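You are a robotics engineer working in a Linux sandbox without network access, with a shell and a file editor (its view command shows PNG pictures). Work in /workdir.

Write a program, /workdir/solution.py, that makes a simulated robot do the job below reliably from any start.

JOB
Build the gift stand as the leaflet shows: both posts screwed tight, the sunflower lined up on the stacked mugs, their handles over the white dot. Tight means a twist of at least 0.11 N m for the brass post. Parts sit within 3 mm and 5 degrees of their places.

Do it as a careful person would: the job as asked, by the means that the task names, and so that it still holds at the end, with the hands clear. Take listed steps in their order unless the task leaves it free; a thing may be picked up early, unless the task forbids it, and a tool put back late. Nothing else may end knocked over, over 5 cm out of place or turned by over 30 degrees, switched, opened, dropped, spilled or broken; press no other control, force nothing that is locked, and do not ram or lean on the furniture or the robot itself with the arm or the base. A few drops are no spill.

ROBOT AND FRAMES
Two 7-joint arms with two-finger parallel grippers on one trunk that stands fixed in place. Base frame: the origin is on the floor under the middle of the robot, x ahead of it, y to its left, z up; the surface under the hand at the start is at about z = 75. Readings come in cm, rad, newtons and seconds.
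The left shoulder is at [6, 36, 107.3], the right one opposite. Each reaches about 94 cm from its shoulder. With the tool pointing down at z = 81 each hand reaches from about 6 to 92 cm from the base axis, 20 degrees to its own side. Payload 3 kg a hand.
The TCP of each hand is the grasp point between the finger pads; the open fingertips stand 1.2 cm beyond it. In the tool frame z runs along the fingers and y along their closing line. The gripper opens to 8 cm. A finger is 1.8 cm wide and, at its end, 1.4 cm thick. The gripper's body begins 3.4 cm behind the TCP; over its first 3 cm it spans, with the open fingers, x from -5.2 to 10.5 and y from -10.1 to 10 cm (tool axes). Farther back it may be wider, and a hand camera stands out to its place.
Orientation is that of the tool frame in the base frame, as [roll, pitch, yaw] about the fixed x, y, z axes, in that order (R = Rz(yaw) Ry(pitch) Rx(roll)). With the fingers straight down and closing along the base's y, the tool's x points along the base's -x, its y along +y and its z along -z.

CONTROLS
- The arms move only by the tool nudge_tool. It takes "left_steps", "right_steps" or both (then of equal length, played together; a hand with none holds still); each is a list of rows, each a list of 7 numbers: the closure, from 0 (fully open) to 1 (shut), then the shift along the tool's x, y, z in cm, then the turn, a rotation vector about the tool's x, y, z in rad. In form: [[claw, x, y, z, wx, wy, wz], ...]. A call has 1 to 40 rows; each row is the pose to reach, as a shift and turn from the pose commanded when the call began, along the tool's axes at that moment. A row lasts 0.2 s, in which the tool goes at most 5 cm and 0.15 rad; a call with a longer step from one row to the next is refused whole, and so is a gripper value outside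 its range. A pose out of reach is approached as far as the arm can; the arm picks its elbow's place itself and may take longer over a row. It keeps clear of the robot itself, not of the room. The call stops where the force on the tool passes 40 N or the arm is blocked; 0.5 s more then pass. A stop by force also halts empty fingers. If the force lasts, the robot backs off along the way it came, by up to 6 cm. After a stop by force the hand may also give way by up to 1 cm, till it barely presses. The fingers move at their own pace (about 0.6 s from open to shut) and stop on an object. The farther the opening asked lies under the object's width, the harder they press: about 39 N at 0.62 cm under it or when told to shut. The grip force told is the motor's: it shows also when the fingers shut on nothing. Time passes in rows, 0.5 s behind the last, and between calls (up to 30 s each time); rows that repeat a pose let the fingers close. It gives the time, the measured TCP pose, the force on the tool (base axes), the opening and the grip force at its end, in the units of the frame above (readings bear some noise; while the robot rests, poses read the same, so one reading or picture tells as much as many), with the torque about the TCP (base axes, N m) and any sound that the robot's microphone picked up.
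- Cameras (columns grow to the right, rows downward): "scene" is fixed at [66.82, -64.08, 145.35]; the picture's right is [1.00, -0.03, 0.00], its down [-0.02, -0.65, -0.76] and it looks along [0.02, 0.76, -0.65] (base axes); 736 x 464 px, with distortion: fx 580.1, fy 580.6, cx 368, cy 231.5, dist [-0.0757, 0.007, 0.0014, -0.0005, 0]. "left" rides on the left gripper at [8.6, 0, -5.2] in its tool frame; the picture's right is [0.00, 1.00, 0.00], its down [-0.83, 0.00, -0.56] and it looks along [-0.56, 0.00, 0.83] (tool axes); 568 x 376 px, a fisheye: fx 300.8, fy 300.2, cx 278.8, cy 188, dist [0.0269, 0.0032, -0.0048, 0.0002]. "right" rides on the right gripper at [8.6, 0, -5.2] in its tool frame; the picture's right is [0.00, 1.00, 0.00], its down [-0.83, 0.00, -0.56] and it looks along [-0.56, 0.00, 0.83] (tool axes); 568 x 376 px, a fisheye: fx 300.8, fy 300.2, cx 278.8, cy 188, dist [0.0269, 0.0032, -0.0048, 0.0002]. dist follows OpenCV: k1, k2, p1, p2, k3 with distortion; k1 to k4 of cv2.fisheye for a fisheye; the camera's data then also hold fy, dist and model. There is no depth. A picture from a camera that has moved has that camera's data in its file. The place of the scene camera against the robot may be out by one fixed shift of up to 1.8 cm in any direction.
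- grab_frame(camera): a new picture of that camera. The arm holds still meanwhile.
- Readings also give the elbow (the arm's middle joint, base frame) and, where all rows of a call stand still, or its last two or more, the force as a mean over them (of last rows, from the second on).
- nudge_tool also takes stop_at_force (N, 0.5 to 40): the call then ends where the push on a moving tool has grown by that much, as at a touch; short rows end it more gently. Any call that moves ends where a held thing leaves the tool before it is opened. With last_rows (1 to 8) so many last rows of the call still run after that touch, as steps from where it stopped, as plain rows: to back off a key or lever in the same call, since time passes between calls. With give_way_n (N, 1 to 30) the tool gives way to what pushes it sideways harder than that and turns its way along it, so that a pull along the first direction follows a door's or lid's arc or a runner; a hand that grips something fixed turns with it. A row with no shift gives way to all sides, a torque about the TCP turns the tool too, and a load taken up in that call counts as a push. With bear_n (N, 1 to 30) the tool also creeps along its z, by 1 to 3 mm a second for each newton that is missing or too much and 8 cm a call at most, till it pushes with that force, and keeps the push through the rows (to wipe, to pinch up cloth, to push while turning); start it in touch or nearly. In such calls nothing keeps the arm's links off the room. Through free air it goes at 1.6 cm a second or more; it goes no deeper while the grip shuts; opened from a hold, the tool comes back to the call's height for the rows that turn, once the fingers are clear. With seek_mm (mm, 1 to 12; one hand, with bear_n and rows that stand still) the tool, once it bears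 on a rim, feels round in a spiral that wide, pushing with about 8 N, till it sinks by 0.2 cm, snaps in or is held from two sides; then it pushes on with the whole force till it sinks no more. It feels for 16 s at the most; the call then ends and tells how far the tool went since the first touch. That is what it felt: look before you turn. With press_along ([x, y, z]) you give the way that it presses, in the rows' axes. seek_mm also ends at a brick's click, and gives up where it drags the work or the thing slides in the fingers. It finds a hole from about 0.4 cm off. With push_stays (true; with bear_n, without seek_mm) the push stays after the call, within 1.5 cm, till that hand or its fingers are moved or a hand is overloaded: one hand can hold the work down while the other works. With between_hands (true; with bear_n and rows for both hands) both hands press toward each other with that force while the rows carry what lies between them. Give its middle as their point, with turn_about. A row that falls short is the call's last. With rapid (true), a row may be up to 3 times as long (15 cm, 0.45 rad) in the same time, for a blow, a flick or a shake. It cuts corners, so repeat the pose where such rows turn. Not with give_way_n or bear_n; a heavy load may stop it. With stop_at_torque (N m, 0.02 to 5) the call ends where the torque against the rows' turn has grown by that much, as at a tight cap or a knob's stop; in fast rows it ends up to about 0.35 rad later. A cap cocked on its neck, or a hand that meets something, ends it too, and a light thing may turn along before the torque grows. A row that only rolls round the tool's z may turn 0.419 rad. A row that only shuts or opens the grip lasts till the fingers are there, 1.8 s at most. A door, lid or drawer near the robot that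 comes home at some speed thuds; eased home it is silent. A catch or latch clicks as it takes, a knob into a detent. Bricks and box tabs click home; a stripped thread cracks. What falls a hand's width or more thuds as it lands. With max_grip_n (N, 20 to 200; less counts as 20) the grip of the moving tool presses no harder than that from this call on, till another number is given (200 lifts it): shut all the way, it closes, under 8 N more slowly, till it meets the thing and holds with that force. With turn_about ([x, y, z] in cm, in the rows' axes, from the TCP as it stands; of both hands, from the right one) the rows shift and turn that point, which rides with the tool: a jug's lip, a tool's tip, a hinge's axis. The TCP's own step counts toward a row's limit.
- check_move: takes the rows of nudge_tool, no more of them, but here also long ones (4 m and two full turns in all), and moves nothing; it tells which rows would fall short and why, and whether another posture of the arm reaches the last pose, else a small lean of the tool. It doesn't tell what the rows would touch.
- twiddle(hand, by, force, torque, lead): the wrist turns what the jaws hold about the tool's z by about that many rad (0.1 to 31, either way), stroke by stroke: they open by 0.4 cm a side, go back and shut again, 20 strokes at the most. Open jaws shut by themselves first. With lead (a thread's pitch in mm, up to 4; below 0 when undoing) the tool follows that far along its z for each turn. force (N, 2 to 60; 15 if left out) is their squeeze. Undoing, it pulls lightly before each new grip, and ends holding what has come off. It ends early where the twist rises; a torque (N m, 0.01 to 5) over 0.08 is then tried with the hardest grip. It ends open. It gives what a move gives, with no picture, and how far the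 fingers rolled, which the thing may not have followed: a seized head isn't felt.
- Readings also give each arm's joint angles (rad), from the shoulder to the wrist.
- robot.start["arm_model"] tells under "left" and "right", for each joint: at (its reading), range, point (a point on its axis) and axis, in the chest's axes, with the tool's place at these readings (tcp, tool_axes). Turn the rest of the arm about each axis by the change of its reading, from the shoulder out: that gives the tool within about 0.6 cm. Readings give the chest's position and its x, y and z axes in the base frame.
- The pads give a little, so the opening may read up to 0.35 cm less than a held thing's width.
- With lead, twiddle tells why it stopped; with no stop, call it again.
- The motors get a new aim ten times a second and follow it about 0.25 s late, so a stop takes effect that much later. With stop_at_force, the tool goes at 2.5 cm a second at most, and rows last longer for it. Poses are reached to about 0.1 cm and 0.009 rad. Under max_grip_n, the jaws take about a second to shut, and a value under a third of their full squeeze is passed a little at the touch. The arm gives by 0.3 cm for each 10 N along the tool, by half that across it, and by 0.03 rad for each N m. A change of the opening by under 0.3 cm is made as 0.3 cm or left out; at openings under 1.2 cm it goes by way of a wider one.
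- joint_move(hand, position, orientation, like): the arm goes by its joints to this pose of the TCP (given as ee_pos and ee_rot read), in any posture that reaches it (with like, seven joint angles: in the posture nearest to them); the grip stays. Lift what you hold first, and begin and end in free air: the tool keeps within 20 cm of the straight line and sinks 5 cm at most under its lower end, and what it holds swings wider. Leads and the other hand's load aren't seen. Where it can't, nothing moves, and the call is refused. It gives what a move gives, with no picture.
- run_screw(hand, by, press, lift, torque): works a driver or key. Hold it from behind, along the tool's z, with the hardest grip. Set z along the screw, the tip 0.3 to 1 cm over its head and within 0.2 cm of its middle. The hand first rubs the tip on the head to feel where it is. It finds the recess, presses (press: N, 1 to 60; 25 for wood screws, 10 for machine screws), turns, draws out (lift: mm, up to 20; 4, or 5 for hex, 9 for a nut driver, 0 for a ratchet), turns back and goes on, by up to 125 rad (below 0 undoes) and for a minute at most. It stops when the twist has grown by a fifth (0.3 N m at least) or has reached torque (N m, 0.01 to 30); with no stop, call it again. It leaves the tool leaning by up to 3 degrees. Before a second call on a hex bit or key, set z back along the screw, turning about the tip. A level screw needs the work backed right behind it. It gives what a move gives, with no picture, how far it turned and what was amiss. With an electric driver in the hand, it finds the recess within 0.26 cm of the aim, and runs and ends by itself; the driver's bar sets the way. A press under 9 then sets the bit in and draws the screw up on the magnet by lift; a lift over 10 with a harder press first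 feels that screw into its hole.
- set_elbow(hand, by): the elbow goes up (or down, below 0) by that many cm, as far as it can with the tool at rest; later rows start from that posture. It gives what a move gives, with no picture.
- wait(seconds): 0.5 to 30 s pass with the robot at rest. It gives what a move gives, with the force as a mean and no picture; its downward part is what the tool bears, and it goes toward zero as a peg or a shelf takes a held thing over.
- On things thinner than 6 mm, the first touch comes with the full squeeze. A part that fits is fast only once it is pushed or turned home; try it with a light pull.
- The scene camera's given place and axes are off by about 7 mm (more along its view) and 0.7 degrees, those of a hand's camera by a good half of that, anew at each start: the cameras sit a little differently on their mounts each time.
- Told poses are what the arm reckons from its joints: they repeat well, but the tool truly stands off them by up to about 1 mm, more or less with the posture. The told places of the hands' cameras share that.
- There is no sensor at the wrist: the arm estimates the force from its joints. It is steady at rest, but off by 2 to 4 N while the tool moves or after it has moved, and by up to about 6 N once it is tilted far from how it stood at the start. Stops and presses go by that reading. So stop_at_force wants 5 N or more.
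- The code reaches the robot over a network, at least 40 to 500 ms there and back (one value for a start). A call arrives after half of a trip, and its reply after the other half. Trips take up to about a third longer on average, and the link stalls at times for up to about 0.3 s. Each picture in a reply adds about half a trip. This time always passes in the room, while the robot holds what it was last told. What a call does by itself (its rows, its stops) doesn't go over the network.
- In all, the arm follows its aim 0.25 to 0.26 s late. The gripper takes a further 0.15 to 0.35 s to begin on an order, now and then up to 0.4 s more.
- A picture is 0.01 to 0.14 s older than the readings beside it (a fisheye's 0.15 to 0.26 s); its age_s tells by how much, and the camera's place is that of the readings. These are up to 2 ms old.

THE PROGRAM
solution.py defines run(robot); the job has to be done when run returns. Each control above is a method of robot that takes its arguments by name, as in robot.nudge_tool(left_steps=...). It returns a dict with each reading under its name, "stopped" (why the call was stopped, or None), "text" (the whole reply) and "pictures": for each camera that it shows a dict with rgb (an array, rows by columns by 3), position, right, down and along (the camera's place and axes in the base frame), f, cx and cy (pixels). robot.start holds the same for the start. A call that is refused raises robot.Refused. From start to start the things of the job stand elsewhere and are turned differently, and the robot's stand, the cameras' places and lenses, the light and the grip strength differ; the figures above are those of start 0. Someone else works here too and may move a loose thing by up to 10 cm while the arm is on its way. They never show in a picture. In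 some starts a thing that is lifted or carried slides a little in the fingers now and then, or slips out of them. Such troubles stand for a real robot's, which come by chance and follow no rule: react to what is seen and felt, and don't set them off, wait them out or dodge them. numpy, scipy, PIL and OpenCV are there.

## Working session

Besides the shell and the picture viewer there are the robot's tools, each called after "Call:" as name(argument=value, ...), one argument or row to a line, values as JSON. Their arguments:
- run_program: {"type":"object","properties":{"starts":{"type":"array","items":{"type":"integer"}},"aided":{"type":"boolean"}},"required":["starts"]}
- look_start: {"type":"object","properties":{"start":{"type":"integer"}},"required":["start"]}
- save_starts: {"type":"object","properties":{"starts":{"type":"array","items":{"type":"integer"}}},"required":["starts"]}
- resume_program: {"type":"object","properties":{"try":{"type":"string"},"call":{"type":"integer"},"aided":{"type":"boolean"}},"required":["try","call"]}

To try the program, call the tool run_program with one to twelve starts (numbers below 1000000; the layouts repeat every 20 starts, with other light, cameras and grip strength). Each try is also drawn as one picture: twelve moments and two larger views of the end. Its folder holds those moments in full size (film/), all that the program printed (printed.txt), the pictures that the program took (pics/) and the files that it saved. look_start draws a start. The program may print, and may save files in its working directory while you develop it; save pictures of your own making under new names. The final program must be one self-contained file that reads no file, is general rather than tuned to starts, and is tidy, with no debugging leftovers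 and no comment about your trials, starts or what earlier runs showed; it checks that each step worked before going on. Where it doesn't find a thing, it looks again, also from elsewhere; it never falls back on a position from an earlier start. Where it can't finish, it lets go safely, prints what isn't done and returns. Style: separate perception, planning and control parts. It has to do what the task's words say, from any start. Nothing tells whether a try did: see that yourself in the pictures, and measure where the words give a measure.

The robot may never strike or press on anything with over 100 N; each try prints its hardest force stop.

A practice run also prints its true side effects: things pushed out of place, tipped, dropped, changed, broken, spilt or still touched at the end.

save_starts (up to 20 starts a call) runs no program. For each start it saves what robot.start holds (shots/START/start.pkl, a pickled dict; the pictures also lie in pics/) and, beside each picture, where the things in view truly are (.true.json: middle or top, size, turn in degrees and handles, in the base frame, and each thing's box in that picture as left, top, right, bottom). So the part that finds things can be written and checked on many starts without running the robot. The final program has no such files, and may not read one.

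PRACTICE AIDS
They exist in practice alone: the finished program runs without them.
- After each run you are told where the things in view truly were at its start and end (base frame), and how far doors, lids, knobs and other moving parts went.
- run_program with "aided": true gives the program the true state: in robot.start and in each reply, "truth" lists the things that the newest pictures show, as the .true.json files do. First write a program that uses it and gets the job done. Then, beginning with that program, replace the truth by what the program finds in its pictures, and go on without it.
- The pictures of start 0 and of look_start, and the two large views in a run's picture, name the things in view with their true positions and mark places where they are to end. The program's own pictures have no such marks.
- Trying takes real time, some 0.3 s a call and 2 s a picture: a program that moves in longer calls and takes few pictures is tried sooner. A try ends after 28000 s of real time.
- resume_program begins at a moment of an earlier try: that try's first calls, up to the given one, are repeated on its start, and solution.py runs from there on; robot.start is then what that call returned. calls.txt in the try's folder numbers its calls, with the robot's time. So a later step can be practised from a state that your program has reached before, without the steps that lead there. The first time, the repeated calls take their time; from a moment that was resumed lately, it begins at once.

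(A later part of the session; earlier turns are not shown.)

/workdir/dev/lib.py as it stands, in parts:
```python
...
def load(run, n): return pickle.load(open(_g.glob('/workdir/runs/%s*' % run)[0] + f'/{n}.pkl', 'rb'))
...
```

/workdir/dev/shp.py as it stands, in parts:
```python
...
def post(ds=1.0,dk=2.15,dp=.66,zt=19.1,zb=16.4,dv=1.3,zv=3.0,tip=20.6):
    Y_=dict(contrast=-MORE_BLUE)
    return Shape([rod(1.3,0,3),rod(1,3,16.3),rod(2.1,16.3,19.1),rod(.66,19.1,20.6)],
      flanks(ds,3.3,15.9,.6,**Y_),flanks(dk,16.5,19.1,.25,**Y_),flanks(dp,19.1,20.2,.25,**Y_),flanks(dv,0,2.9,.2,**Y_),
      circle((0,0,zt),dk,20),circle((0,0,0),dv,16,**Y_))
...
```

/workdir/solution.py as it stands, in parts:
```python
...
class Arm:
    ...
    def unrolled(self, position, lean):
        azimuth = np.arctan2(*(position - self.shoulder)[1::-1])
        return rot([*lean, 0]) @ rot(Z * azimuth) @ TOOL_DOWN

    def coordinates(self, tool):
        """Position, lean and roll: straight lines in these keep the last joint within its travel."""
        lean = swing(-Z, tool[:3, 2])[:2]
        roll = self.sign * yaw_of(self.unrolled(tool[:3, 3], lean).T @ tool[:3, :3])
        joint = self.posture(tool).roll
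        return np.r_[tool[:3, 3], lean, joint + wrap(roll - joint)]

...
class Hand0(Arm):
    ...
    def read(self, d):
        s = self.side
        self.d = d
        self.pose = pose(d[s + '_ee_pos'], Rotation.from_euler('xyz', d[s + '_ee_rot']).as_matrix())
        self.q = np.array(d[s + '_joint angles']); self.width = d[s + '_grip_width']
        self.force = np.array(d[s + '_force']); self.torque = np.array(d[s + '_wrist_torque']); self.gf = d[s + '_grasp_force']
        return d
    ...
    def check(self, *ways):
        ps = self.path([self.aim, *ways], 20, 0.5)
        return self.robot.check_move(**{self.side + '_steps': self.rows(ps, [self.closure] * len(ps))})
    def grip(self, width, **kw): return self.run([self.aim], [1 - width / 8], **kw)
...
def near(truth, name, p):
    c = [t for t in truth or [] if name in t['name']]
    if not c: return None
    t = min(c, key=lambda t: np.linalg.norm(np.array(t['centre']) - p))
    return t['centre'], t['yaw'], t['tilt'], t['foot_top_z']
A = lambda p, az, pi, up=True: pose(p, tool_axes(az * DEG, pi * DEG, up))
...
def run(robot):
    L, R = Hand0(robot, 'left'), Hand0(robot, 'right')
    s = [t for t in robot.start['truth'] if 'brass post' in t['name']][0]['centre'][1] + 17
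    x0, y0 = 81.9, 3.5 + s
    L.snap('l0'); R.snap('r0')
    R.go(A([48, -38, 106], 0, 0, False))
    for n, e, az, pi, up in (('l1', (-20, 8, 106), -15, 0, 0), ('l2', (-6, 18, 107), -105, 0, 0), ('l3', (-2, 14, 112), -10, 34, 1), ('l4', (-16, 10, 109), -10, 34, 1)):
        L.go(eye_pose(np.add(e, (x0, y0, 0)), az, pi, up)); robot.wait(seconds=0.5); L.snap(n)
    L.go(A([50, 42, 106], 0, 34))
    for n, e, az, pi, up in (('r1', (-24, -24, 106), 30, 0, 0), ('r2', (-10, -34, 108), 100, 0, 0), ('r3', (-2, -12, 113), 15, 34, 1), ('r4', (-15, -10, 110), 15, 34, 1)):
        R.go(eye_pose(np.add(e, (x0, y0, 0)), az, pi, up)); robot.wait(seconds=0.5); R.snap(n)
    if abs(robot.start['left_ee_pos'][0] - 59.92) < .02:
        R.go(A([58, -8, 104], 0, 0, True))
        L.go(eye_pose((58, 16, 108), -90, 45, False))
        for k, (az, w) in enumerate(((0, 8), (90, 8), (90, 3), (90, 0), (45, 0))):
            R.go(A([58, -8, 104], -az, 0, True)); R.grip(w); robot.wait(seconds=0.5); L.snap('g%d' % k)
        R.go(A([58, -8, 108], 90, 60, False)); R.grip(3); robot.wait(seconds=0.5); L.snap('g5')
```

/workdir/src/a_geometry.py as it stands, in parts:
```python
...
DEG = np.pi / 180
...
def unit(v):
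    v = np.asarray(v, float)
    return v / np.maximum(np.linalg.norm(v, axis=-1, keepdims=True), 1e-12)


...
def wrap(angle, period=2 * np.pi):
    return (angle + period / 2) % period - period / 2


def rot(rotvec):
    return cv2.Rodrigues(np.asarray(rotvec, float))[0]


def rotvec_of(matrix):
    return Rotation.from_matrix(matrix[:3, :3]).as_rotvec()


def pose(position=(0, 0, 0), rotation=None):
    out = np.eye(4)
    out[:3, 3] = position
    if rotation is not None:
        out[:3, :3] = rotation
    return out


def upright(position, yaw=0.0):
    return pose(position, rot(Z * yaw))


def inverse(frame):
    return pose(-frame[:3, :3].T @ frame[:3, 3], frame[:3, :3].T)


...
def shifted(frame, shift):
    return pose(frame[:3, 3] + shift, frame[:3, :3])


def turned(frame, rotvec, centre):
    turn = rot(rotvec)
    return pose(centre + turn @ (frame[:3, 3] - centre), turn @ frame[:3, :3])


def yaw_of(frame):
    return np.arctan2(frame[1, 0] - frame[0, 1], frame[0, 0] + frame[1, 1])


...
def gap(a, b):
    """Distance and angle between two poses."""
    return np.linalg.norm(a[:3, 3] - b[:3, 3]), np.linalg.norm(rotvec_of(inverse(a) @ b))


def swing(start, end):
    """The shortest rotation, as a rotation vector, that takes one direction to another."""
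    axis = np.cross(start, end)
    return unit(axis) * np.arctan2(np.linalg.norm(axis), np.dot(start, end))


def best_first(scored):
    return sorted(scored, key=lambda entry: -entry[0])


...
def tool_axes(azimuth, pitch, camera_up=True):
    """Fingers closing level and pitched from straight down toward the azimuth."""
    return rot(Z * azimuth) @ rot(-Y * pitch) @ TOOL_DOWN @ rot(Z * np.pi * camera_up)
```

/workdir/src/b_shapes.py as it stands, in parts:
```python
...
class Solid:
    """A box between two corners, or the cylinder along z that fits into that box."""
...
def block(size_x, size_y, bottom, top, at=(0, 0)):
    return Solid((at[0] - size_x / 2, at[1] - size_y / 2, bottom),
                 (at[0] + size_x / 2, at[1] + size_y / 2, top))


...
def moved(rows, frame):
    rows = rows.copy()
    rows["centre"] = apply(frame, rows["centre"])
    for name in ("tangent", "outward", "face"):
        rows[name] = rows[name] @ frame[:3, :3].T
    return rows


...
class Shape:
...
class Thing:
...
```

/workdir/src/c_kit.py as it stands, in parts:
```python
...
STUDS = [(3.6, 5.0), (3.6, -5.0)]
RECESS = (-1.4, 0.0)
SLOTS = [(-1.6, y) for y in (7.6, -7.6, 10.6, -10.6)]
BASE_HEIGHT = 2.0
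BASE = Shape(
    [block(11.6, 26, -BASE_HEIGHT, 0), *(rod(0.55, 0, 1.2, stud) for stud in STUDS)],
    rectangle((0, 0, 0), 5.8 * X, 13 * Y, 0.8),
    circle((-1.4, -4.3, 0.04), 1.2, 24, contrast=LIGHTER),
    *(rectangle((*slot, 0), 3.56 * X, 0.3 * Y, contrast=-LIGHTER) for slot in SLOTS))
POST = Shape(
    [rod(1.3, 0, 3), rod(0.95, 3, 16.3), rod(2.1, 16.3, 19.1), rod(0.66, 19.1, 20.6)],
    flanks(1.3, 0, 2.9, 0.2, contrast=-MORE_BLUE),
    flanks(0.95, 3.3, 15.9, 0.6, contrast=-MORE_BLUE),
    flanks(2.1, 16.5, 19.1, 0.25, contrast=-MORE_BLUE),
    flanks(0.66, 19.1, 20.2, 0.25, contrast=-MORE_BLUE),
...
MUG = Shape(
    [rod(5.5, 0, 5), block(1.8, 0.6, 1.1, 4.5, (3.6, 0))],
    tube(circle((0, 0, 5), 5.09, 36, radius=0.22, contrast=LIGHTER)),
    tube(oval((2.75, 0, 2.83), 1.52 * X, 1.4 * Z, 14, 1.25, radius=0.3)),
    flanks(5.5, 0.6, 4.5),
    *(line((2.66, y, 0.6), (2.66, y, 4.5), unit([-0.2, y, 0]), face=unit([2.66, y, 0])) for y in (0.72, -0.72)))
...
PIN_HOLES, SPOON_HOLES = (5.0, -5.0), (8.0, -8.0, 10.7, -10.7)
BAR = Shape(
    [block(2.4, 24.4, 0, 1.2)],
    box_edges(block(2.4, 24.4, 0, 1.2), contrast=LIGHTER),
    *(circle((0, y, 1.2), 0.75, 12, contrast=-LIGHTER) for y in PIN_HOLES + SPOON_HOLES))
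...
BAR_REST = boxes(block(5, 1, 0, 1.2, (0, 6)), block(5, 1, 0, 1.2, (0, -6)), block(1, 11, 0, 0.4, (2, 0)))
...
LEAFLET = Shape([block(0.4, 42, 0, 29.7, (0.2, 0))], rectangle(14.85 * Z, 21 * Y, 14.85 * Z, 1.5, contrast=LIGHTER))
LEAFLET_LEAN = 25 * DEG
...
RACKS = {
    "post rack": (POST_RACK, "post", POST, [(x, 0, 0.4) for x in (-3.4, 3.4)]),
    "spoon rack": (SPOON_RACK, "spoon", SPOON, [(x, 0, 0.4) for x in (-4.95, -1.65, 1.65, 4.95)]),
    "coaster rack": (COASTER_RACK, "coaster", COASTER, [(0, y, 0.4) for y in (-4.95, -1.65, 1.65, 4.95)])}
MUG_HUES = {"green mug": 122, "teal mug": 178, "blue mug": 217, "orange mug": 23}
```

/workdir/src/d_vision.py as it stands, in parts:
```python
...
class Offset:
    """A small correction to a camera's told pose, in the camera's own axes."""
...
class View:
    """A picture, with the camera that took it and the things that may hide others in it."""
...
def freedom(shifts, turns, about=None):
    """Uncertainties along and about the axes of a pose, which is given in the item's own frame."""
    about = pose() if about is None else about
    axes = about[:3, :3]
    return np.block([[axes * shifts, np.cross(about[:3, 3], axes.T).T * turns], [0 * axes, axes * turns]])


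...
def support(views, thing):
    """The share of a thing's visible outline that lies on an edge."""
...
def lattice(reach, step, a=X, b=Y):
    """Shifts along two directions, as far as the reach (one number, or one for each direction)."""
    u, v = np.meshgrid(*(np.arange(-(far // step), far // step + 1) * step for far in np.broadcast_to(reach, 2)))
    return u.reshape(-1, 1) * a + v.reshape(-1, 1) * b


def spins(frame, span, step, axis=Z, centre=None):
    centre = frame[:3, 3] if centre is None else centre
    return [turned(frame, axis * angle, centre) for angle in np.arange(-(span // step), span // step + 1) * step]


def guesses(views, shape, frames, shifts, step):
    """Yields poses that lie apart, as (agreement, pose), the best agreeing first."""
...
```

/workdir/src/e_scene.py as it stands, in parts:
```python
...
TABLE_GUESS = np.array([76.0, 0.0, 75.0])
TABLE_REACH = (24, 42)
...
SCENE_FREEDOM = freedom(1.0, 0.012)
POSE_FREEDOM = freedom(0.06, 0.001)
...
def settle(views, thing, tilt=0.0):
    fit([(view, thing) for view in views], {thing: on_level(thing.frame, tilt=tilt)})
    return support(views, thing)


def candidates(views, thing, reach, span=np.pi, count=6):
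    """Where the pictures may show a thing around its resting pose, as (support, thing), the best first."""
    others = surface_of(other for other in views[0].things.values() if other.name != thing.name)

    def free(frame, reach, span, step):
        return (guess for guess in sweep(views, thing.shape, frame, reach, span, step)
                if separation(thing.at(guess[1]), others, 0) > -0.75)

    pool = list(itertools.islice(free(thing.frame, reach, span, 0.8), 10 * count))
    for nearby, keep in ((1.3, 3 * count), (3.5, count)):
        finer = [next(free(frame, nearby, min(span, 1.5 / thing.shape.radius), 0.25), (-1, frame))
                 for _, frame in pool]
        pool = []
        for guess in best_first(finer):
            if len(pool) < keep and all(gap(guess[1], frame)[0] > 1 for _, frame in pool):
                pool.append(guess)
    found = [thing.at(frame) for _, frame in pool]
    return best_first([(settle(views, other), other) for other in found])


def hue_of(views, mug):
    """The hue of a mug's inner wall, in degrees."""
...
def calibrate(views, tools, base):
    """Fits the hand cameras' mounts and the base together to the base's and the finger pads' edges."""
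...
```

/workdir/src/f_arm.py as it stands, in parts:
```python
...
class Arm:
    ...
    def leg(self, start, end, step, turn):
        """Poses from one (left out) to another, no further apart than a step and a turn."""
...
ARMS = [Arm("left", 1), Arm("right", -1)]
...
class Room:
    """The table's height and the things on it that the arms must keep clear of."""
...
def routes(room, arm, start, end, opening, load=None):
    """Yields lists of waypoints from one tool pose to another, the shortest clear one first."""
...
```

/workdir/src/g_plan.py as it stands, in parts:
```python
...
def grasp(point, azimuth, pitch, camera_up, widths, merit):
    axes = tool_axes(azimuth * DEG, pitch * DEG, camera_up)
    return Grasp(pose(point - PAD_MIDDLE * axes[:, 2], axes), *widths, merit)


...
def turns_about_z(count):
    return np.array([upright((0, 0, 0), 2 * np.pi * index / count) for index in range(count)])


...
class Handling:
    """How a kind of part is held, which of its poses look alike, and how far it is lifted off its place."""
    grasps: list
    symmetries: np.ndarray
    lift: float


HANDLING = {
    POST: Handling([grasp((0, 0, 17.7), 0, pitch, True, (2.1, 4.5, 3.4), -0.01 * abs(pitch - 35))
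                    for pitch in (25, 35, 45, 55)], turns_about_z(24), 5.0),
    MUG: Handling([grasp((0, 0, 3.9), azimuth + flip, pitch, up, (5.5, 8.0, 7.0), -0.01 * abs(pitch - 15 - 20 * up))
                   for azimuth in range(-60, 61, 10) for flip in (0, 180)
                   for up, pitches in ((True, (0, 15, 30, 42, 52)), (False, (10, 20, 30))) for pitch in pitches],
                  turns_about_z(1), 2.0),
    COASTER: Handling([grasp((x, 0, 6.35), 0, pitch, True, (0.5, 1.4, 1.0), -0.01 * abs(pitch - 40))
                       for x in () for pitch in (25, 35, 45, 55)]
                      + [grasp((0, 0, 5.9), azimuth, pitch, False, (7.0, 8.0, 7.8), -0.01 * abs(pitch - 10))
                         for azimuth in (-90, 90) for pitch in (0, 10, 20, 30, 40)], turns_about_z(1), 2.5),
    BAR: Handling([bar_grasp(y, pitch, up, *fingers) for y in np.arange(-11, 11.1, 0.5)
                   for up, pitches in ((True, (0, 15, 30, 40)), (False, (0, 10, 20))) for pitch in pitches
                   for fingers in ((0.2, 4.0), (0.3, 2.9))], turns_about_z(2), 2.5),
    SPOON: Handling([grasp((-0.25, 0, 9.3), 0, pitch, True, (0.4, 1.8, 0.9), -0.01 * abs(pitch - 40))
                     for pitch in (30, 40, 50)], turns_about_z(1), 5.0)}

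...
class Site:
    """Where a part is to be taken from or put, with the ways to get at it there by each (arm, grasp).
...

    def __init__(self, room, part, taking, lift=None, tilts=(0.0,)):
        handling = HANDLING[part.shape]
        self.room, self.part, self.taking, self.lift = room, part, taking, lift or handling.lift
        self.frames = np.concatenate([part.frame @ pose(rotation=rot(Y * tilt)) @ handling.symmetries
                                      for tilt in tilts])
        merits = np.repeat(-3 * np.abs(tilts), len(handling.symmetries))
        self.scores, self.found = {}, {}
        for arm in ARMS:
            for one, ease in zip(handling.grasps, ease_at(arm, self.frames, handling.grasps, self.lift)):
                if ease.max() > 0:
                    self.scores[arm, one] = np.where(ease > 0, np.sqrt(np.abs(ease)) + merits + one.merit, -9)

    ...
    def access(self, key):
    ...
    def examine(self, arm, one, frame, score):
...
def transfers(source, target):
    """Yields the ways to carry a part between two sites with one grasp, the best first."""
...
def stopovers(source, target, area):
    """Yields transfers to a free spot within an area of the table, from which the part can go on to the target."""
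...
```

```bash
cd /workdir && ./py - <<'EOF'
def sub(f,a,b):
    s=open(f).read(); assert s.count(a)==1,(f,a,s.count(a)); open(f,'w').write(s.replace(a,b))
sub('src/g_plan.py',"for x in () for pitch","for x in (-2.0, -2.8) for pitch")
sub('src/g_plan.py','''    """How a kind of part is held, which of its poses look alike, and how far it is lifted off its place."""
    grasps: list
    symmetries: np.ndarray
    lift: float
''','''    """How a kind of part is held, which of its poses look alike, and how far it is lifted off its rest.

    On the way down it meets the rim of its seat, and then comes to rest, at the given heights over its place.
    """
    grasps: list
    symmetries: np.ndarray
    lift: float
    rim: float
    rest: float = 0.0
''')
sub('src/g_plan.py',"turns_about_z(24), 5.0)","turns_about_z(24), 5.0, 1.2, 0.4)")
sub('src/g_plan.py',"turns_about_z(1), 2.0)","turns_about_z(1), 2.0, 0.4)")
sub('src/g_plan.py',"(0, 10, 20, 30, 40)], turns_about_z(1), 2.5)","(0, 10, 20, 30, 40)], turns_about_z(1), 2.5, SLOT_DEPTH)")
sub('src/g_plan.py',"turns_about_z(2), 2.5)","turns_about_z(2), 2.5, 1.5)")
sub('src/g_plan.py',"turns_about_z(1), 5.0)}","turns_about_z(1), 5.0, 7.3)}")
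sub('src/c_kit.py',"BASE_HEIGHT = 2.0\n","BASE_HEIGHT, RECESS_DEPTH, SLOT_DEPTH, MUG_PITCH = 2.0, 0.3, 1.2, 4.6\n")
open('src/c_kit.py','a').write('''
# The leaflet's steps: parts that are alike, and their places in the base's frame.
STEPS = [
    (["post 1", "post 2"], [pose((*stud, 0)) for stud in STUDS]),
    *(([name], [upright((*RECESS, level * MUG_PITCH - RECESS_DEPTH), -np.pi / 2)])
      for level, name in enumerate(MUG_HUES)),
    ([f"coaster {n}" for n in (1, 2, 3, 4)], [pose((*slot, -SLOT_DEPTH)) for slot in SLOTS]),
    (["bar"], [pose((3.6, 0, 19.1))]),
    ([f"spoon {n}" for n in (1, 2, 3, 4)], [pose((3.6, y, 13.0)) for y in SPOON_HOLES])]
''')
open('src/g_plan.py','a').write('''

def stroke_of(site):
    """The accesses along the best clockwise arc, a multiple of 30 degrees long, on which an arm can turn a post."""
    arcs = [(0, [])]
    for key, scores in site.scores.items():
        ways = [site.examine(*key, frame, score) if score > -9 else None for frame, score in zip(site.frames, scores)]
        for start, count in itertools.product(range(len(ways)), (3, 5, 7)):
            arc = [ways[start - index] for index in range(count)]
            if all(arc):
                arcs.append((min(way.score for way in arc) + 0.2 * count, arc))
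    return best_first(arcs)[0][1]


# Where the hands' cameras look over the kit from: the eye's place from the base, azimuth, pitch, camera up.
SURVEYS = {
    "left": [((-20, 8, 29), -15, 0, False), ((-6, 18, 30), -105, 0, False),
             ((-2, 14, 35), -10, 34, True), ((-16, 10, 32), -10, 34, True)],
    "right": [((-24, -24, 29), 30, 0, False), ((-10, -34, 31), 100, 0, False),
              ((-2, -12, 36), 15, 34, True), ((-15, -10, 33), 15, 34, True)]}


def lookout(eye, azimuth, pitch, camera_up):
    axes = tool_axes(azimuth * DEG, pitch * DEG, camera_up)
    return pose(eye - axes @ CAMERA_AT, axes)


def parking(arm, tool):
    """A pose out of the other arm's and the fixed camera's way, with the hand rolled much as it is."""
    roll = np.clip(arm.coordinates(tool)[5], 0, np.pi)
    position = np.array([46, 41 * arm.sign, 106])
    return pose(position, arm.unrolled(position, (0, 0)) @ rot(Z * arm.sign * roll))
''')
open('src/e_scene.py','a').write('''

def register(views, anchors):
    """Corrects the views by things whose poses are known; gives the first camera's true pose from its told one."""
    fit([(view, anchor) for view in views for anchor in anchors],
        {view.offset: POSE_FREEDOM for view in views}, (4, 3, 2, 2))
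    return views[0].frame @ inverse(views[0].told @ views[0].mount.frame)


def find_racks(views, things, middle):
    for name, (shape, part, part_shape, places) in RACKS.items():
        if name not in things:
            filled = Shape(shape.solids, shape.outline,
                           *(moved(part_shape.outline[::3], pose(place)) for place in places))
            score, rack = candidates(views, Thing(name, filled, middle), TABLE_REACH, np.pi / 2)[0]
            if score > 0.4:
                things[name] = Thing(name, shape, rack.frame)
                parts = [Thing(f"{part} {n}", part_shape, rack.frame @ pose(place))
                         for n, place in enumerate(places, 1)]
                things.update({part.name: part for part in parts})
                for part in parts:
                    settle(views, part, 0.03)


def mugs_near(views, mug, reach):
    """The mugs that show around a resting pose, as (support, mug) named by their hues, the best first."""
    found = []
    for _, other in candidates(views, mug, reach, 0):
        other.frame = next(sweep(views, MUG, other.frame, 0, np.pi, 0.25))[1]
        score, hue = settle(views, other), hue_of(views, other)
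        other.name = min(MUG_HUES, key=lambda name: abs(wrap(hue - MUG_HUES[name], 360)))
        found.append((score, other))
    return best_first(found)


def bars_near(views, frame, table, reach):
    """Where the bar may lie around a pose, on the table or on its rest, as (support, bar), the best first."""
    frames = [shifted(frame, (table + height - frame[2, 3]) * Z) for height in (0, 1.2)]
    return best_first([found for at in frames for found in candidates(views, Thing("bar", BAR, at), reach, np.pi / 2)])


def find_kit(views, things):
    """Adds what the views show of the kit and is not yet among the things; the base must be there."""
    base = things["base"]
    table = base.position[2] - BASE_HEIGHT
    middle = upright([*TABLE_GUESS[:2], table])
    find_racks(views, things, middle)
    if not all(name in things for name in MUG_HUES):
        for score, mug in mugs_near(views, Thing("mug", MUG, middle), TABLE_REACH):
            if score > 0.5:
                things.setdefault(mug.name, mug)
    if "bar" not in things:
        score, bar = bars_near(views, middle, table, TABLE_REACH)[0]
        if score > 0.7:
            things["bar"] = bar
    if "rest" not in things:
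        score, rest = candidates(views, Thing("rest", BAR_REST, middle), TABLE_REACH)[0]
        if score > 0.8:
            things["rest"] = rest
        elif "bar" in things and things["bar"].position[2] > table + 0.6:
            things["rest"] = Thing("rest", Shape([block(6, 16, -1.2, 0)]), things["bar"].frame)
    if "leaflet" not in things:
        behind = pose(base.position + [18, 0, -BASE_HEIGHT], rot(Y * LEAFLET_LEAN))
        score, leaflet = candidates(views, Thing("leaflet", LEAFLET, behind), (10, 20), 0.35)[0]
        if score > 0.5:
            things["leaflet"] = leaflet


def track_resting(views, part, reach=1.5):
    """Refits a part that stands near where it is thought to be; gives its support."""
    span = {MUG: np.pi, BAR: 0.2}.get(part.shape, 0.0)
    rivals = [part, *(part.at(frame) for _, frame in
                      itertools.islice(sweep(views, part.shape, part.frame, reach, span, 0.15), 3))]
    tilt = 0.0 if part.shape in (MUG, BAR) else 0.03
    score, best = best_first([(settle(views, rival, tilt) + 0.03 * (rival is part), rival) for rival in rivals])[0]
    part.frame = best.frame
    return score


def track_held(views, part, tool):
    """Refits a part in the fingers, where it may have slid; gives its support."""
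    def refit(frame, shift, turn):
        rival = part.at(frame)
        loose = freedom((shift, 0.08, shift), (0.015, turn, 0.015), inverse(frame) @ tool)
        fit([(view, rival) for view in views], {rival: loose}, (6, 4, 3, 2, 2, 2))
        return support(views, rival), rival

    frames = spins(part.frame, 0.5, 0.25 / part.shape.radius, tool[:3, 1], tool[:3, 3])
    slid = guesses(views, part.shape, frames, lattice(1.6, 0.15, tool[:3, 0], tool[:3, 2]), 0.15)
    still = refit(part.frame, 0.08, 0.01)
    other = best_first([refit(frame, 0.3, 0.05) for _, frame in itertools.islice(slid, 4)])[0]
    score, best = other if other[0] > still[0] + 0.1 else still
    part.frame = best.frame
    return score
''')
EOF
cat > src/h_control.py <<'EOF'


# ======================================================================================
# Control: one hand
# ======================================================================================

MOST_ROWS = 40
TRAVEL_STEP, TRAVEL_TURN = 3.0, 0.12
TOUCH_FORCE = 6.0


class Mishap(Exception):
    """A step went wrong in a way that looking again and trying again may put right."""


class Hand:
    """Moves an arm by tool poses in the base frame, and keeps its latest readings.

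    aim is the commanded pose, tool the measured one, and load the held part in the tool's frame.
    """

    def __init__(self, robot, arm):
        self.robot, self.arm, self.mount = robot, arm, Offset()
        self.load, self.opening = None, FULL_OPENING
        self.read(robot.start)
        self.aim = self.tool

    def read(self, reply):
        position, angles, self.force, self.torque, self.width = (
            reply[f"{self.arm.side}_{name}"] for name in ("ee_pos", "ee_rot", "force", "wrist_torque", "grip_width"))
        self.tool = pose(position, Rotation.from_euler("xyz", angles).as_matrix())
        self.stopped = reply.get("stopped")

    def rows(self, poses):
        steps = [inverse(self.aim) @ tool for tool in poses]
        closure = 1 - self.opening / FULL_OPENING
        return {f"{self.arm.side}_steps": [[closure, *step[:3, 3].tolist(), *rotvec_of(step).tolist()]
                                           for step in steps]}

    def play(self, poses, **options):
        """Goes through the poses; tells whether the last one was reached without a stop."""
        for first in range(0, len(poses), MOST_ROWS):
            chunk = poses[first:first + MOST_ROWS]
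            self.read(self.robot.nudge_tool(**self.rows(chunk), **options))
            distance, angle = gap(chunk[-1], self.tool)
            if self.stopped or distance > 0.6 or angle > 0.05:
                self.aim = self.tool
                return False
            self.aim = chunk[-1]
        return True

    def rest(self):
        """Lets the arm come to rest, and brings the aim toward the pose that is then measured."""
        self.read(self.robot.wait(seconds=0.8))
        self.aim = between(self.aim, self.tool, 0.3)

    def grip(self, opening):
        if opening != self.opening:
            self.opening = opening
            self.play([self.aim])

    def slide(self, goal, step=0.5, force=None):
        """Goes straight to a pose, or until the push has grown by a force; tells whether it got there."""
        distance, angle = gap(self.aim, goal)
        count = int(max(distance / step, angle / (0.1 * min(step, 1)))) + 1
        poses = [between(self.aim, goal, share) for share in np.linspace(0, 1, count + 1)[1:]]
        return self.play(poses, **({"stop_at_force": force} if force else {}))

    def along(self, waypoints, step, turn):
        legs = zip([self.aim, *waypoints], waypoints)
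        return [tool for start, end in legs for tool in (*self.arm.leg(start, end, step, turn), end)]

    def reaches(self, waypoints):
        poses = self.along(waypoints, 6, 0.3)
        reply = self.robot.check_move(**self.rows(poses[::-(len(poses) // MOST_ROWS + 1)][::-1]))
        return "fall short" not in reply["text"]

    def travel(self, goal, room):
        """Goes to a pose by a way that keeps clear of the room."""
        ways = routes(room, self.arm, self.aim, goal, self.width, self.load)
        waypoints = next(filter(self.reaches, itertools.islice(ways, 8)), None)
        if not waypoints:
            raise Mishap(f"the {self.arm.side} arm has no clear way")
        if not self.play(self.along(waypoints, TRAVEL_STEP, TRAVEL_TURN)):
            raise Mishap(f"the {self.arm.side} arm was stopped on its way")
EOF
cat > src/i_job.py <<'EOF'


# ======================================================================================
# The job
# ======================================================================================

HOVER = 1.0
TIGHT_TWIST, MOST_TURNS = 0.2, 8
DITHER = [(0, 0), (0, 1), (0, -1), (1, 0), (-1, 0), (1, 1), (-1, -1), (1, -1), (-1, 1), (0, 2), (0, -2), (2, 0), (-2, 0)]


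class Job:
    def __init__(self, robot):
        self.robot, self.mount = robot, Offset()
        self.hands = {arm: Hand(robot, arm) for arm in ARMS}
        self.things, self.placed, self.area = {}, {}, None

    # Looking

    @property
    def table(self):
        return self.things["base"].position[2] - BASE_HEIGHT

    def room(self, *without, more=()):
        return Room(self.table, [*(thing for name, thing in self.things.items() if name not in without), *more])

    def look(self, hand=None):
        """A view from a hand's camera, once the hand rests, or from the fixed camera."""
        if hand:
            hand.rest()
        camera = hand.arm.side if hand else "scene"
        picture = self.robot.grab_frame(camera=camera)["pictures"][camera]
        arms = [part for other in self.hands.values() for part in other.arm.parts(other.tool, other.width)]
        return View(picture, (hand or self).mount, arms, self.things)

    def anchors(self):
        return [thing for name, thing in self.things.items() if name in ("base", *RACKS, *self.placed)]

    def park(self, hand, room):
        goal = parking(hand.arm, hand.aim)
        if gap(hand.aim, goal)[0] > 1:
            hand.travel(goal, room)

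    def take_turn(self, arm):
        """The arm's hand, once the other one is out of its way."""
        for other in self.hands.values():
            if other.arm != arm:
                self.park(other, self.room())
        return self.hands[arm]

    def survey(self):
        overhead = Room(TABLE_GUESS[2] + 22, [])
        for hand in self.hands.values():
            self.park(hand, overhead)
        fixed = self.look()
        base = candidates([fixed], Thing("base", BASE, upright(TABLE_GUESS + BASE_HEIGHT * Z)), TABLE_REACH)[0][1]
        views, tools = [], []
        for hand in self.hands.values():
            for eye, *turn in SURVEYS[hand.arm.side]:
                hand.travel(lookout(base.position + eye, *turn), overhead)
                views.append(self.look(hand))
                tools.append(hand.tool)
            self.park(hand, overhead)
        calibrate(views, tools, base)
        self.things["base"] = base
        find_kit(views, self.things)
        fit([(fixed, thing) for thing in self.things.values()], {self.mount: SCENE_FREEDOM},
            (12, 10, 8, 6, 4, 3, 2, 2))
        self.area = cv2.convexHull(np.float32(self.room("leaflet").points[:, :2]))[:, 0]

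    # Handling one part

    def approach(self, part, access):
        """Brings the open fingers around a part; gives the hand."""
        hand = self.take_turn(access.arm)
        hand.grip(access.grasp.opening)
        hand.travel(shifted(access.tool, access.retreat), self.room())
        part.frame = access.frame
        view = self.look(hand)
        if track_resting([view], part) < 0.4:
            raise Mishap(f"the {part.name} is not where it was")
        distance, angle = gap(part.frame, access.frame)
        if distance > 1.0 or angle > 0.2:
            raise Mishap(f"the {part.name} lies otherwise than planned")
        turn = rot(Z * yaw_of(part.frame @ inverse(access.frame)))
        tool = pose((part.frame @ access.grasp.tool)[:3, 3], turn @ access.tool[:3, :3])
        hand.slide(shifted(tool, access.retreat), 1.0)
        if not hand.slide(tool, force=8.0):
            hand.slide(shifted(tool, access.retreat))
            raise Mishap(f"the fingers met something on their way to the {part.name}")
        return hand

    def pick(self, part, access):
        hand = self.approach(part, access)
        hand.grip(0.0)
        if abs(hand.width - access.grasp.width + 0.1) > 0.35:
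            self.release(hand, access.grasp.opening, access.retreat)
            raise Mishap(f"the fingers did not get hold of the {part.name}")
        miss = inverse(part.frame @ access.grasp.tool) @ hand.tool
        held = access.grasp.tool @ pose(miss[:3, 3] * (1, 0, 1), rot(rotvec_of(miss) * Y))
        hand.load = part.at(inverse(held))
        if not hand.slide(shifted(hand.aim, HANDLING[part.shape].lift * Z), force=15.0):
            raise Mishap(f"the {part.name} did not come free")
        return hand

    def release(self, hand, opening, retreat):
        if hand.load:
            self.things[hand.load.name].frame, hand.load = hand.tool @ hand.load.frame, None
        hand.grip(opening)
        hand.slide(shifted(hand.aim, retreat), force=10.0)

    def aim_at(self, hand, frame):
        """The tool pose, as the arm reckons it, that puts the held part at a frame."""
        part = self.things[hand.load.name]
        views = [self.look(hand), self.look()]
        part.frame = hand.tool @ hand.load.frame
        drift = register(views, self.anchors())
        tool = drift @ hand.tool
        part.frame = tool @ hand.load.frame
        if track_held(views, part, tool) < 0.3:
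            raise Mishap(f"the {part.name} does not show in the fingers")
        hand.load = part.at(inverse(tool) @ part.frame)
        return inverse(drift) @ frame @ inverse(hand.load.frame)

    def lower(self, hand, goal, rim, rest):
        """Lowers the held part past a rim to where it rests, both given as heights over a tool pose."""
        for offset in DITHER:
            over = shifted(goal, 0.07 * np.array([*offset, 0]))
            hand.slide(shifted(over, (rim + 0.4) * Z), 0.3)
            hand.slide(shifted(over, max(rim - 0.6, rest - 0.4) * Z), 0.1, TOUCH_FORCE)
            if hand.tool[2, 3] - goal[2, 3] < rim - min(0.3, (rim - rest) / 2) or rim == rest:
                if not hand.stopped and hand.slide(shifted(over, (rest + 0.3) * Z), 0.3, TOUCH_FORCE):
                    hand.slide(shifted(over, (rest - 0.5) * Z), 0.1, TOUCH_FORCE)
                return
        raise Mishap(f"the {hand.load.name} does not go into its seat")

    def put(self, hand, access, rim, rest):
        part = self.things[hand.load.name]
        hand.travel(shifted(access.frame, (rim + HOVER) * Z) @ inverse(hand.load.frame), self.room(part.name))
        self.lower(hand, self.aim_at(hand, access.frame), rim, rest)
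        self.release(hand, access.grasp.release, access.retreat)
        view = self.look(hand)
        register([view], self.anchors())
        fit([(view, part)], {part: freedom((0.2, 0.2, 0.1), (0.01, 0.01, 0.05))}, (6, 4, 3, 2, 2))

    def screw(self, post):
        """Turns a post, stroke by stroke, until the fingers slip on it with more than the twist that is asked."""
        arc = stroke_of(Site(self.room(post.name), post, True, 0.1))
        hand = self.approach(post, arc[0])
        start, axis = hand.aim, (post.frame @ pose(17.7 * Z))[:3, 3]
        sweep = 15 * DEG * (len(arc) - 1)
        turn = [turned(start, -Z * angle, axis) for angle in np.linspace(0, sweep, int(sweep / 0.13) + 2)]
        tight = 0
        for _ in range(int(MOST_TURNS * 2 * np.pi / sweep)):
            hand.grip(0.0)
            hand.play(turn[1:] + turn[-1:] * 2)
            held = hand.torque[2]
            hand.grip(arc[0].grasp.release)
            tight = tight + 1 if held - hand.torque[2] > TIGHT_TWIST else 0
            if tight == 2:
                return self.release(hand, arc[0].grasp.opening, arc[-1].retreat)
            hand.play(turn[-2::-1])
        self.release(hand, arc[0].grasp.opening, arc[0].retreat)
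        raise Mishap(f"the {post.name} does not get tight")

    # The leaflet's steps

    def stage(self, source, target, least):
        """Moves a part to a spot from where it goes to the target better than by a given score, if there is one."""
        way = max(itertools.islice(stopovers(source, target, self.area), 4), default=None, key=lambda way: way.score)
        if way and way.score > least:
            self.put(self.pick(source.part, way.pick), way.put, 0.0, 0.0)
            return True

    def target(self, part, place, more=()):
        frame = self.things["base"].frame @ place
        tilts = np.array((0, -3, -6) if part.shape is BAR else (0,)) * DEG
        return Site(self.room(part.name, more=more), part.at(frame), False, HANDLING[part.shape].rim + HOVER, tilts)

    def advance(self, names, places):
        """Brings one of some parts to the hardest of their places, or to a stopover on the way there."""
        sources = [Site(self.room(name), self.things[name], True) for name in names]
        options = []
        for place in places:
            target = self.target(sources[0].part, place)
            ways = [(way.score, way, source) for source in sources for way in itertools.islice(transfers(source, target), 1)]
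            options.append((*best_first(ways or [(-9, None, sources[0])])[0], target, place))
        score, way, source, target, place = best_first(options)[-1]
        part, handling = source.part, HANDLING[source.part.shape]
        if score < 1.3 and part.shape in (MUG, BAR) and self.stage(source, target, score + 0.3):
            return
        if not way:
            raise Mishap(f"no grasp brings the {part.name} to its place")
        self.put(self.pick(part, way.pick), way.put, handling.rim, handling.rest)
        if part.shape is POST:
            self.screw(part)
            part.frame = self.things["base"].frame @ place
        self.placed[part.name] = place

    def build(self):
        for names, places in STEPS:
            while any(name not in self.placed for name in names):
                taken = [self.placed[name] for name in names if name in self.placed]
                self.advance([name for name in names if name not in self.placed],
                             [place for place in places if not any(np.allclose(place, other) for other in taken)])


def run(robot):
    job = Job(robot)
    job.survey()
    job.build()
    for hand in job.hands.values():
        job.park(hand, job.room())
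EOF
./py - <<'EOF'
def sub(f,a,b):
    s=open(f).read(); assert s.count(a)==1,(f,a,s.count(a)); open(f,'w').write(s.replace(a,b))
sub('src/a_geometry.py','''def swing(start, end):''','''def between(start, end, share):
    step = inverse(start) @ end
    return start @ pose(share * step[:3, 3], rot(share * rotvec_of(step)))


def swing(start, end):''')
EOF
cat > dev/hooks.py <<'EOF'


# ---- dev hooks
import pickle, time, base64, traceback, zlib
np.set_printoptions(precision=2, suppress=True, linewidth=200)
def tw(f): return np.r_[f[:3, 3], rotvec_of(f) / DEG].round(2)
SHAPES = {k: v for k, v in list(globals().items()) if isinstance(v, Shape)}
def sname(sh): return next((k for k, v in SHAPES.items() if v is sh), None) or [(s.low, s.high, s.round) for s in sh.solids]
def unname(n): return SHAPES[n] if isinstance(n, str) else Shape([Solid(*s) for s in n])
class Spy:
    def __init__(s, robot): s.robot, s.n, s.t, s.truth, s.log = robot, CALL0, 0, None, open('log.txt', 'w')
    def __getattr__(s, k):
        f = getattr(s.robot, k)
        if k in ('start', 'Refused'): return f
        def call(**kw):
            s.n += 1
            r = f(**kw); s.t = r.get('time_s', s.t); s.truth = r.get('truth') or s.truth
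            side = next((x for x in ('left', 'right') if x + '_steps' in kw), None)
            if k == 'check_move':
                if 'fall short' in r['text']: say('check:', r['text'][:300].replace('\n', ' '))
            elif side:
                rows = kw[side + '_steps']
                say('   ', side[0], len(rows), 'c%.2f' % rows[-1][0], {a: b for a, b in kw.items() if 'steps' not in a} or '', r[side + '_ee_pos'], 'F', r[side + '_force'], 'T', r[side + '_wrist_torque'], 'w', r[side + '_grip_width'], r['stopped'] or '', *[l for l in r['text'].split('\n') if 'sound' in l or 'hear' in l])
            return r
        return call
def say(*a):
    print('#%d %.0fs' % (SPY.n, SPY.t), *a, file=SPY.log, flush=True)
def state(job):
    return dict(things={n: (sname(t.shape), t.frame) for n, t in job.things.items()}, mount=job.mount.frame,
                rest={k: v for k, v in vars(job).items() if k not in ('robot', 'mount', 'hands', 'things')},
                hands={a.side: dict(mount=h.mount.frame, aim=h.aim, tool=h.tool, width=h.width, opening=h.opening, load=h.load and (h.load.name, h.load.frame)) for a, h in job.hands.items()})
def restore(job, S):
    job.things.update({n: Thing(n, unname(s), f) for n, (s, f) in S['things'].items()}); job.mount.frame = S['mount']; vars(job).update(S['rest'])
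    for a, h in job.hands.items():
        d = S['hands'][a.side]; h.mount.frame, h.aim, h.opening = d['mount'], d['aim'], d['opening']
        h.load = d['load'] and job.things[d['load'][0]].at(d['load'][1])
def truth_of(t):
    key = t.name.split()[0] + (' st' if 'mug' in t.name else '')
    c = [x for x in SPY.truth or [] if key.replace('bar', 'bamboo bar').replace('post', 'brass post') in x['name']]
    if not c: return ''
    x = min(c, key=lambda x: np.linalg.norm(np.array(x['centre']) - t.centre))
    return 'TRUE %s yaw %s tilt %s z %s' % (x['centre'], x['yaw'], x.get('tilt'), x.get('foot_top_z'))
def hook(owner, name, before=None, after=None):
    f = owner[name] if isinstance(owner, dict) else getattr(owner, name)
    def g(*a, **k):
        x = before(*a, **k) if before else None
        r = f(*a, **k)
        if after: after(r, x, *a, **k)
        return r
    owner.__setitem__(name, g) if isinstance(owner, dict) else setattr(owner, name, g)
def desc(a):
    R = a.tool[:3, :3]; f = R[:, 2]; up = R[:, 0] @ (unit(f * [1, 1, 0]) if np.hypot(*f[:2]) > .05 else X) > 0
    return '%s az%.0f p%.0f%s w%.1f s%.1f' % (a.arm.side[0], np.arctan2(*(f if np.hypot(*f[:2]) > .05 else R[:, 0])[1::-1]) / DEG, np.arccos(min(1, -f[2])) / DEG, 'U' if up else 'D', a.grasp.width, a.score)
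def save_view(v, _, job, hand=None):
    pickle.dump(dict(pic=v.picture, cam=hand.arm.side if hand else 'scene', state=state(job), truth=SPY.truth), open('v%04d.pkl' % SPY.n, 'wb'))
def checkpoint(job, *a, **k):
    pickle.dump(state(job), open('s%04d.pkl' % SPY.n, 'wb')); say('STEP', a[:1], 'cpu %.0f' % time.process_time())
    if STOP_AT and any(STOP_AT in n for n in a[0]): raise SystemError('dev stop')
hook(Job, 'look', None, save_view)
hook(Job, 'advance', checkpoint)
hook(Job, 'approach', lambda j, p, a: say('approach', p.name, desc(a)))
hook(Job, 'put', lambda j, h, a, *r: (say('put', h.load.name, desc(a), tw(a.frame)), j.things[h.load.name])[1], lambda r, p, j, h, a, *_: say('placed', p.name, 'off', tw(inverse(a.frame) @ p.frame), truth_of(p)))
hook(globals(), 'track_resting', lambda v, p, *a: p.frame, lambda r, f, v, p, *a: say('resting', p.name, '%.2f' % r, tw(p.frame), 'moved', tw(inverse(f) @ p.frame), truth_of(p)))
hook(globals(), 'track_held', lambda v, p, t: p.frame, lambda r, f, v, p, t: say('held', p.name, '%.2f' % r, tw(p.frame), 'moved', tw(inverse(f) @ p.frame), truth_of(p)))
hook(globals(), 'register', None, lambda r, _, v, a: say('register', *[tw(x.offset.frame) for x in v]))
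hook(Mishap, '__init__', lambda e, m: (say('MISHAP', m), print('#%d' % SPY.n, 'MISHAP', m)))
_survey, _run = Job.survey, run
def survey(job):
    if STATE: return restore(job, pickle.loads(zlib.decompress(base64.b64decode(STATE))))
    _survey(job)
    for n, t in job.things.items(): say(n, tw(t.frame))
    say('mounts', tw(job.mount.frame), *[tw(h.mount.frame) for h in job.hands.values()])
Job.survey = survey
def run(robot):
    global SPY
    SPY = Spy(robot)
    try: _run(SPY)
    except Exception: print(traceback.format_exc()[-900:])
    print('calls', SPY.n, 'time', SPY.t, 'cpu %.0f' % time.process_time())
EOF
cat > dev/mk.py <<'EOF'
# mk.py [final] | [stop=name] [from=run:call] [extra=file]
import sys,glob,zlib,base64
A=dict(a.split('=') for a in sys.argv[1:] if '=' in a)
s=''.join(open(f).read() for f in sorted(glob.glob('/workdir/src/*.py')))
if 'final' not in sys.argv:
    st,call='',0
    if 'from' in A:
        r,call=A['from'].split(':'); call=int(call); st=base64.b64encode(zlib.compress(open(glob.glob('/workdir/runs/%s*'%r)[0]+'/s%04d.pkl'%call,'rb').read())).decode()
    s+='\nCALL0, STOP_AT, STATE = %d, %r, %r\n'%(call,A.get('stop'),st)+open('/workdir/dev/hooks.py').read()
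    if 'extra' in A: s+=open(A['extra']).read()
compile(s,'solution.py','exec'); open('/workdir/solution.py','w').write(s)
EOF
./py dev/mk.py stop=teal && ./py -c "
exec(open('solution.py').read())"
```

```text
(no output)
```

```bash
cd /workdir && ./py dev/mk.py
```

```text
(no output)
```

Call:
run_program(
  starts=[0],
  aided=true,
)

```text
start 0: the program ran to its end; ended at 57 s after 41 calls; force stops 0; side effects: none; picture: runs/015_start0/film.png
truly, at the start (base frame, cm): green stacking mug middle [78.1, 27.3, 77.5], turned 169.0 degrees; teal stacking mug middle [65.2, 9.7, 77.5], turned -80.0 degrees; blue stacking mug middle [89.7, 26.5, 77.5], turned 25.0 degrees; orange stacking mug middle [67.3, 23.1, 77.5], turned -113.0 degrees; bamboo bar middle [71.5, 3.5, 76.8], turned -90.0 degrees; sunflower coaster middle [63.2, 0.9, 78.9], turned 90.0 degrees; mocha spoon middle [64.9, -17.0, 80.6], turned -90.0 degrees; sunflower coaster middle [63.2, -2.4, 78.9], turned 90.0 degrees; mocha spoon middle [68.2, -17.0, 80.6], turned -90.0 degrees; sunflower coaster middle [63.2, -5.7, 78.9], turned 90.0 degrees; mocha spoon middle [71.5, -17.0, 80.6], turned -90.0 degrees; sunflower coaster middle [63.2, -8.9, 78.9], turned -90.0 degrees; mocha spoon middle [74.8, -17.0, 80.6], turned -90.0 degrees; brass post middle [81.8, -17.0, 85.7], turned -90.0 degrees; brass post middle [88.6, -17.0, 85.7], turned -90.0 degrees; cream tape roll middle [64.2, -30.7, 75.9], turned -90.0 degrees
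truly, at the end (base frame, cm): green stacking mug middle [78.1, 27.3, 77.5], turned 169.0 degrees; teal stacking mug middle [65.2, 9.7, 77.5], turned -80.0 degrees; blue stacking mug middle [89.7, 26.5, 77.5], turned 25.0 degrees; orange stacking mug middle [67.3, 23.1, 77.5], turned -113.0 degrees; bamboo bar middle [71.5, 3.5, 76.8], turned -90.0 degrees; sunflower coaster middle [63.2, 0.9, 78.9], turned 90.0 degrees; mocha spoon middle [64.9, -17.0, 80.6], turned -90.0 degrees; sunflower coaster middle [63.2, -2.4, 78.9], turned 90.0 degrees; mocha spoon middle [68.2, -17.0, 80.6], turned -90.0 degrees; sunflower coaster middle [63.2, -5.7, 78.9], turned 90.0 degrees; mocha spoon middle [71.5, -17.0, 80.6], turned -90.0 degrees; sunflower coaster middle [63.2, -8.9, 78.9], turned -90.0 degrees; mocha spoon middle [74.8, -17.0, 80.6], turned -90.0 degrees; brass post middle [81.8, -17.0, 85.7], turned -90.0 degrees; brass post middle [88.6, -17.0, 85.7], turned -90.0 degrees; tape spool middle [61.7, -41.0, 77.1], turned -90.0 degrees
^^^^^^^^^^^^^^^^^^^^^^^^^^^^^^^^^^^^^^^^^^^^^^^^^^^^^^^^^^
        (12, 10, 8, 6, 4, 3, 2, 2))
        ^^^^^^^^^^^^^^^^^^^^^^^^^^^
  File "solution.py", line 540, in fit
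    traced = trace(view, thing)
  File "solution.py", line 487, in trace
    seen &= ~thing.hides(view.eye, points + 0.05 * sides)
             ~~~~~~~~~~~^^^^^^^^^^^^^^^^^^^^^^^^^^^^^^^^^
  File "solution.py", line 283, in hides
    if np.linalg.norm(np.cross(unit(points - eye), self.shape.centre - eye), axis=1).min() > self.shape.radius:
       ~~~~~~~~~~~~~~~~~~~~~~~~~~~~~~~~~~~~~~~~~~~~~~~~~~~~~~~~~~~~~~~~~~~~~~~~~~~~~~~~~^^
    return umr_minimum(a, axis, None, out, keepdims, initial, where)
ValueError: zero-size array to reduction operation minimum which has no identity

calls 41 time 57.0 cpu 161
```

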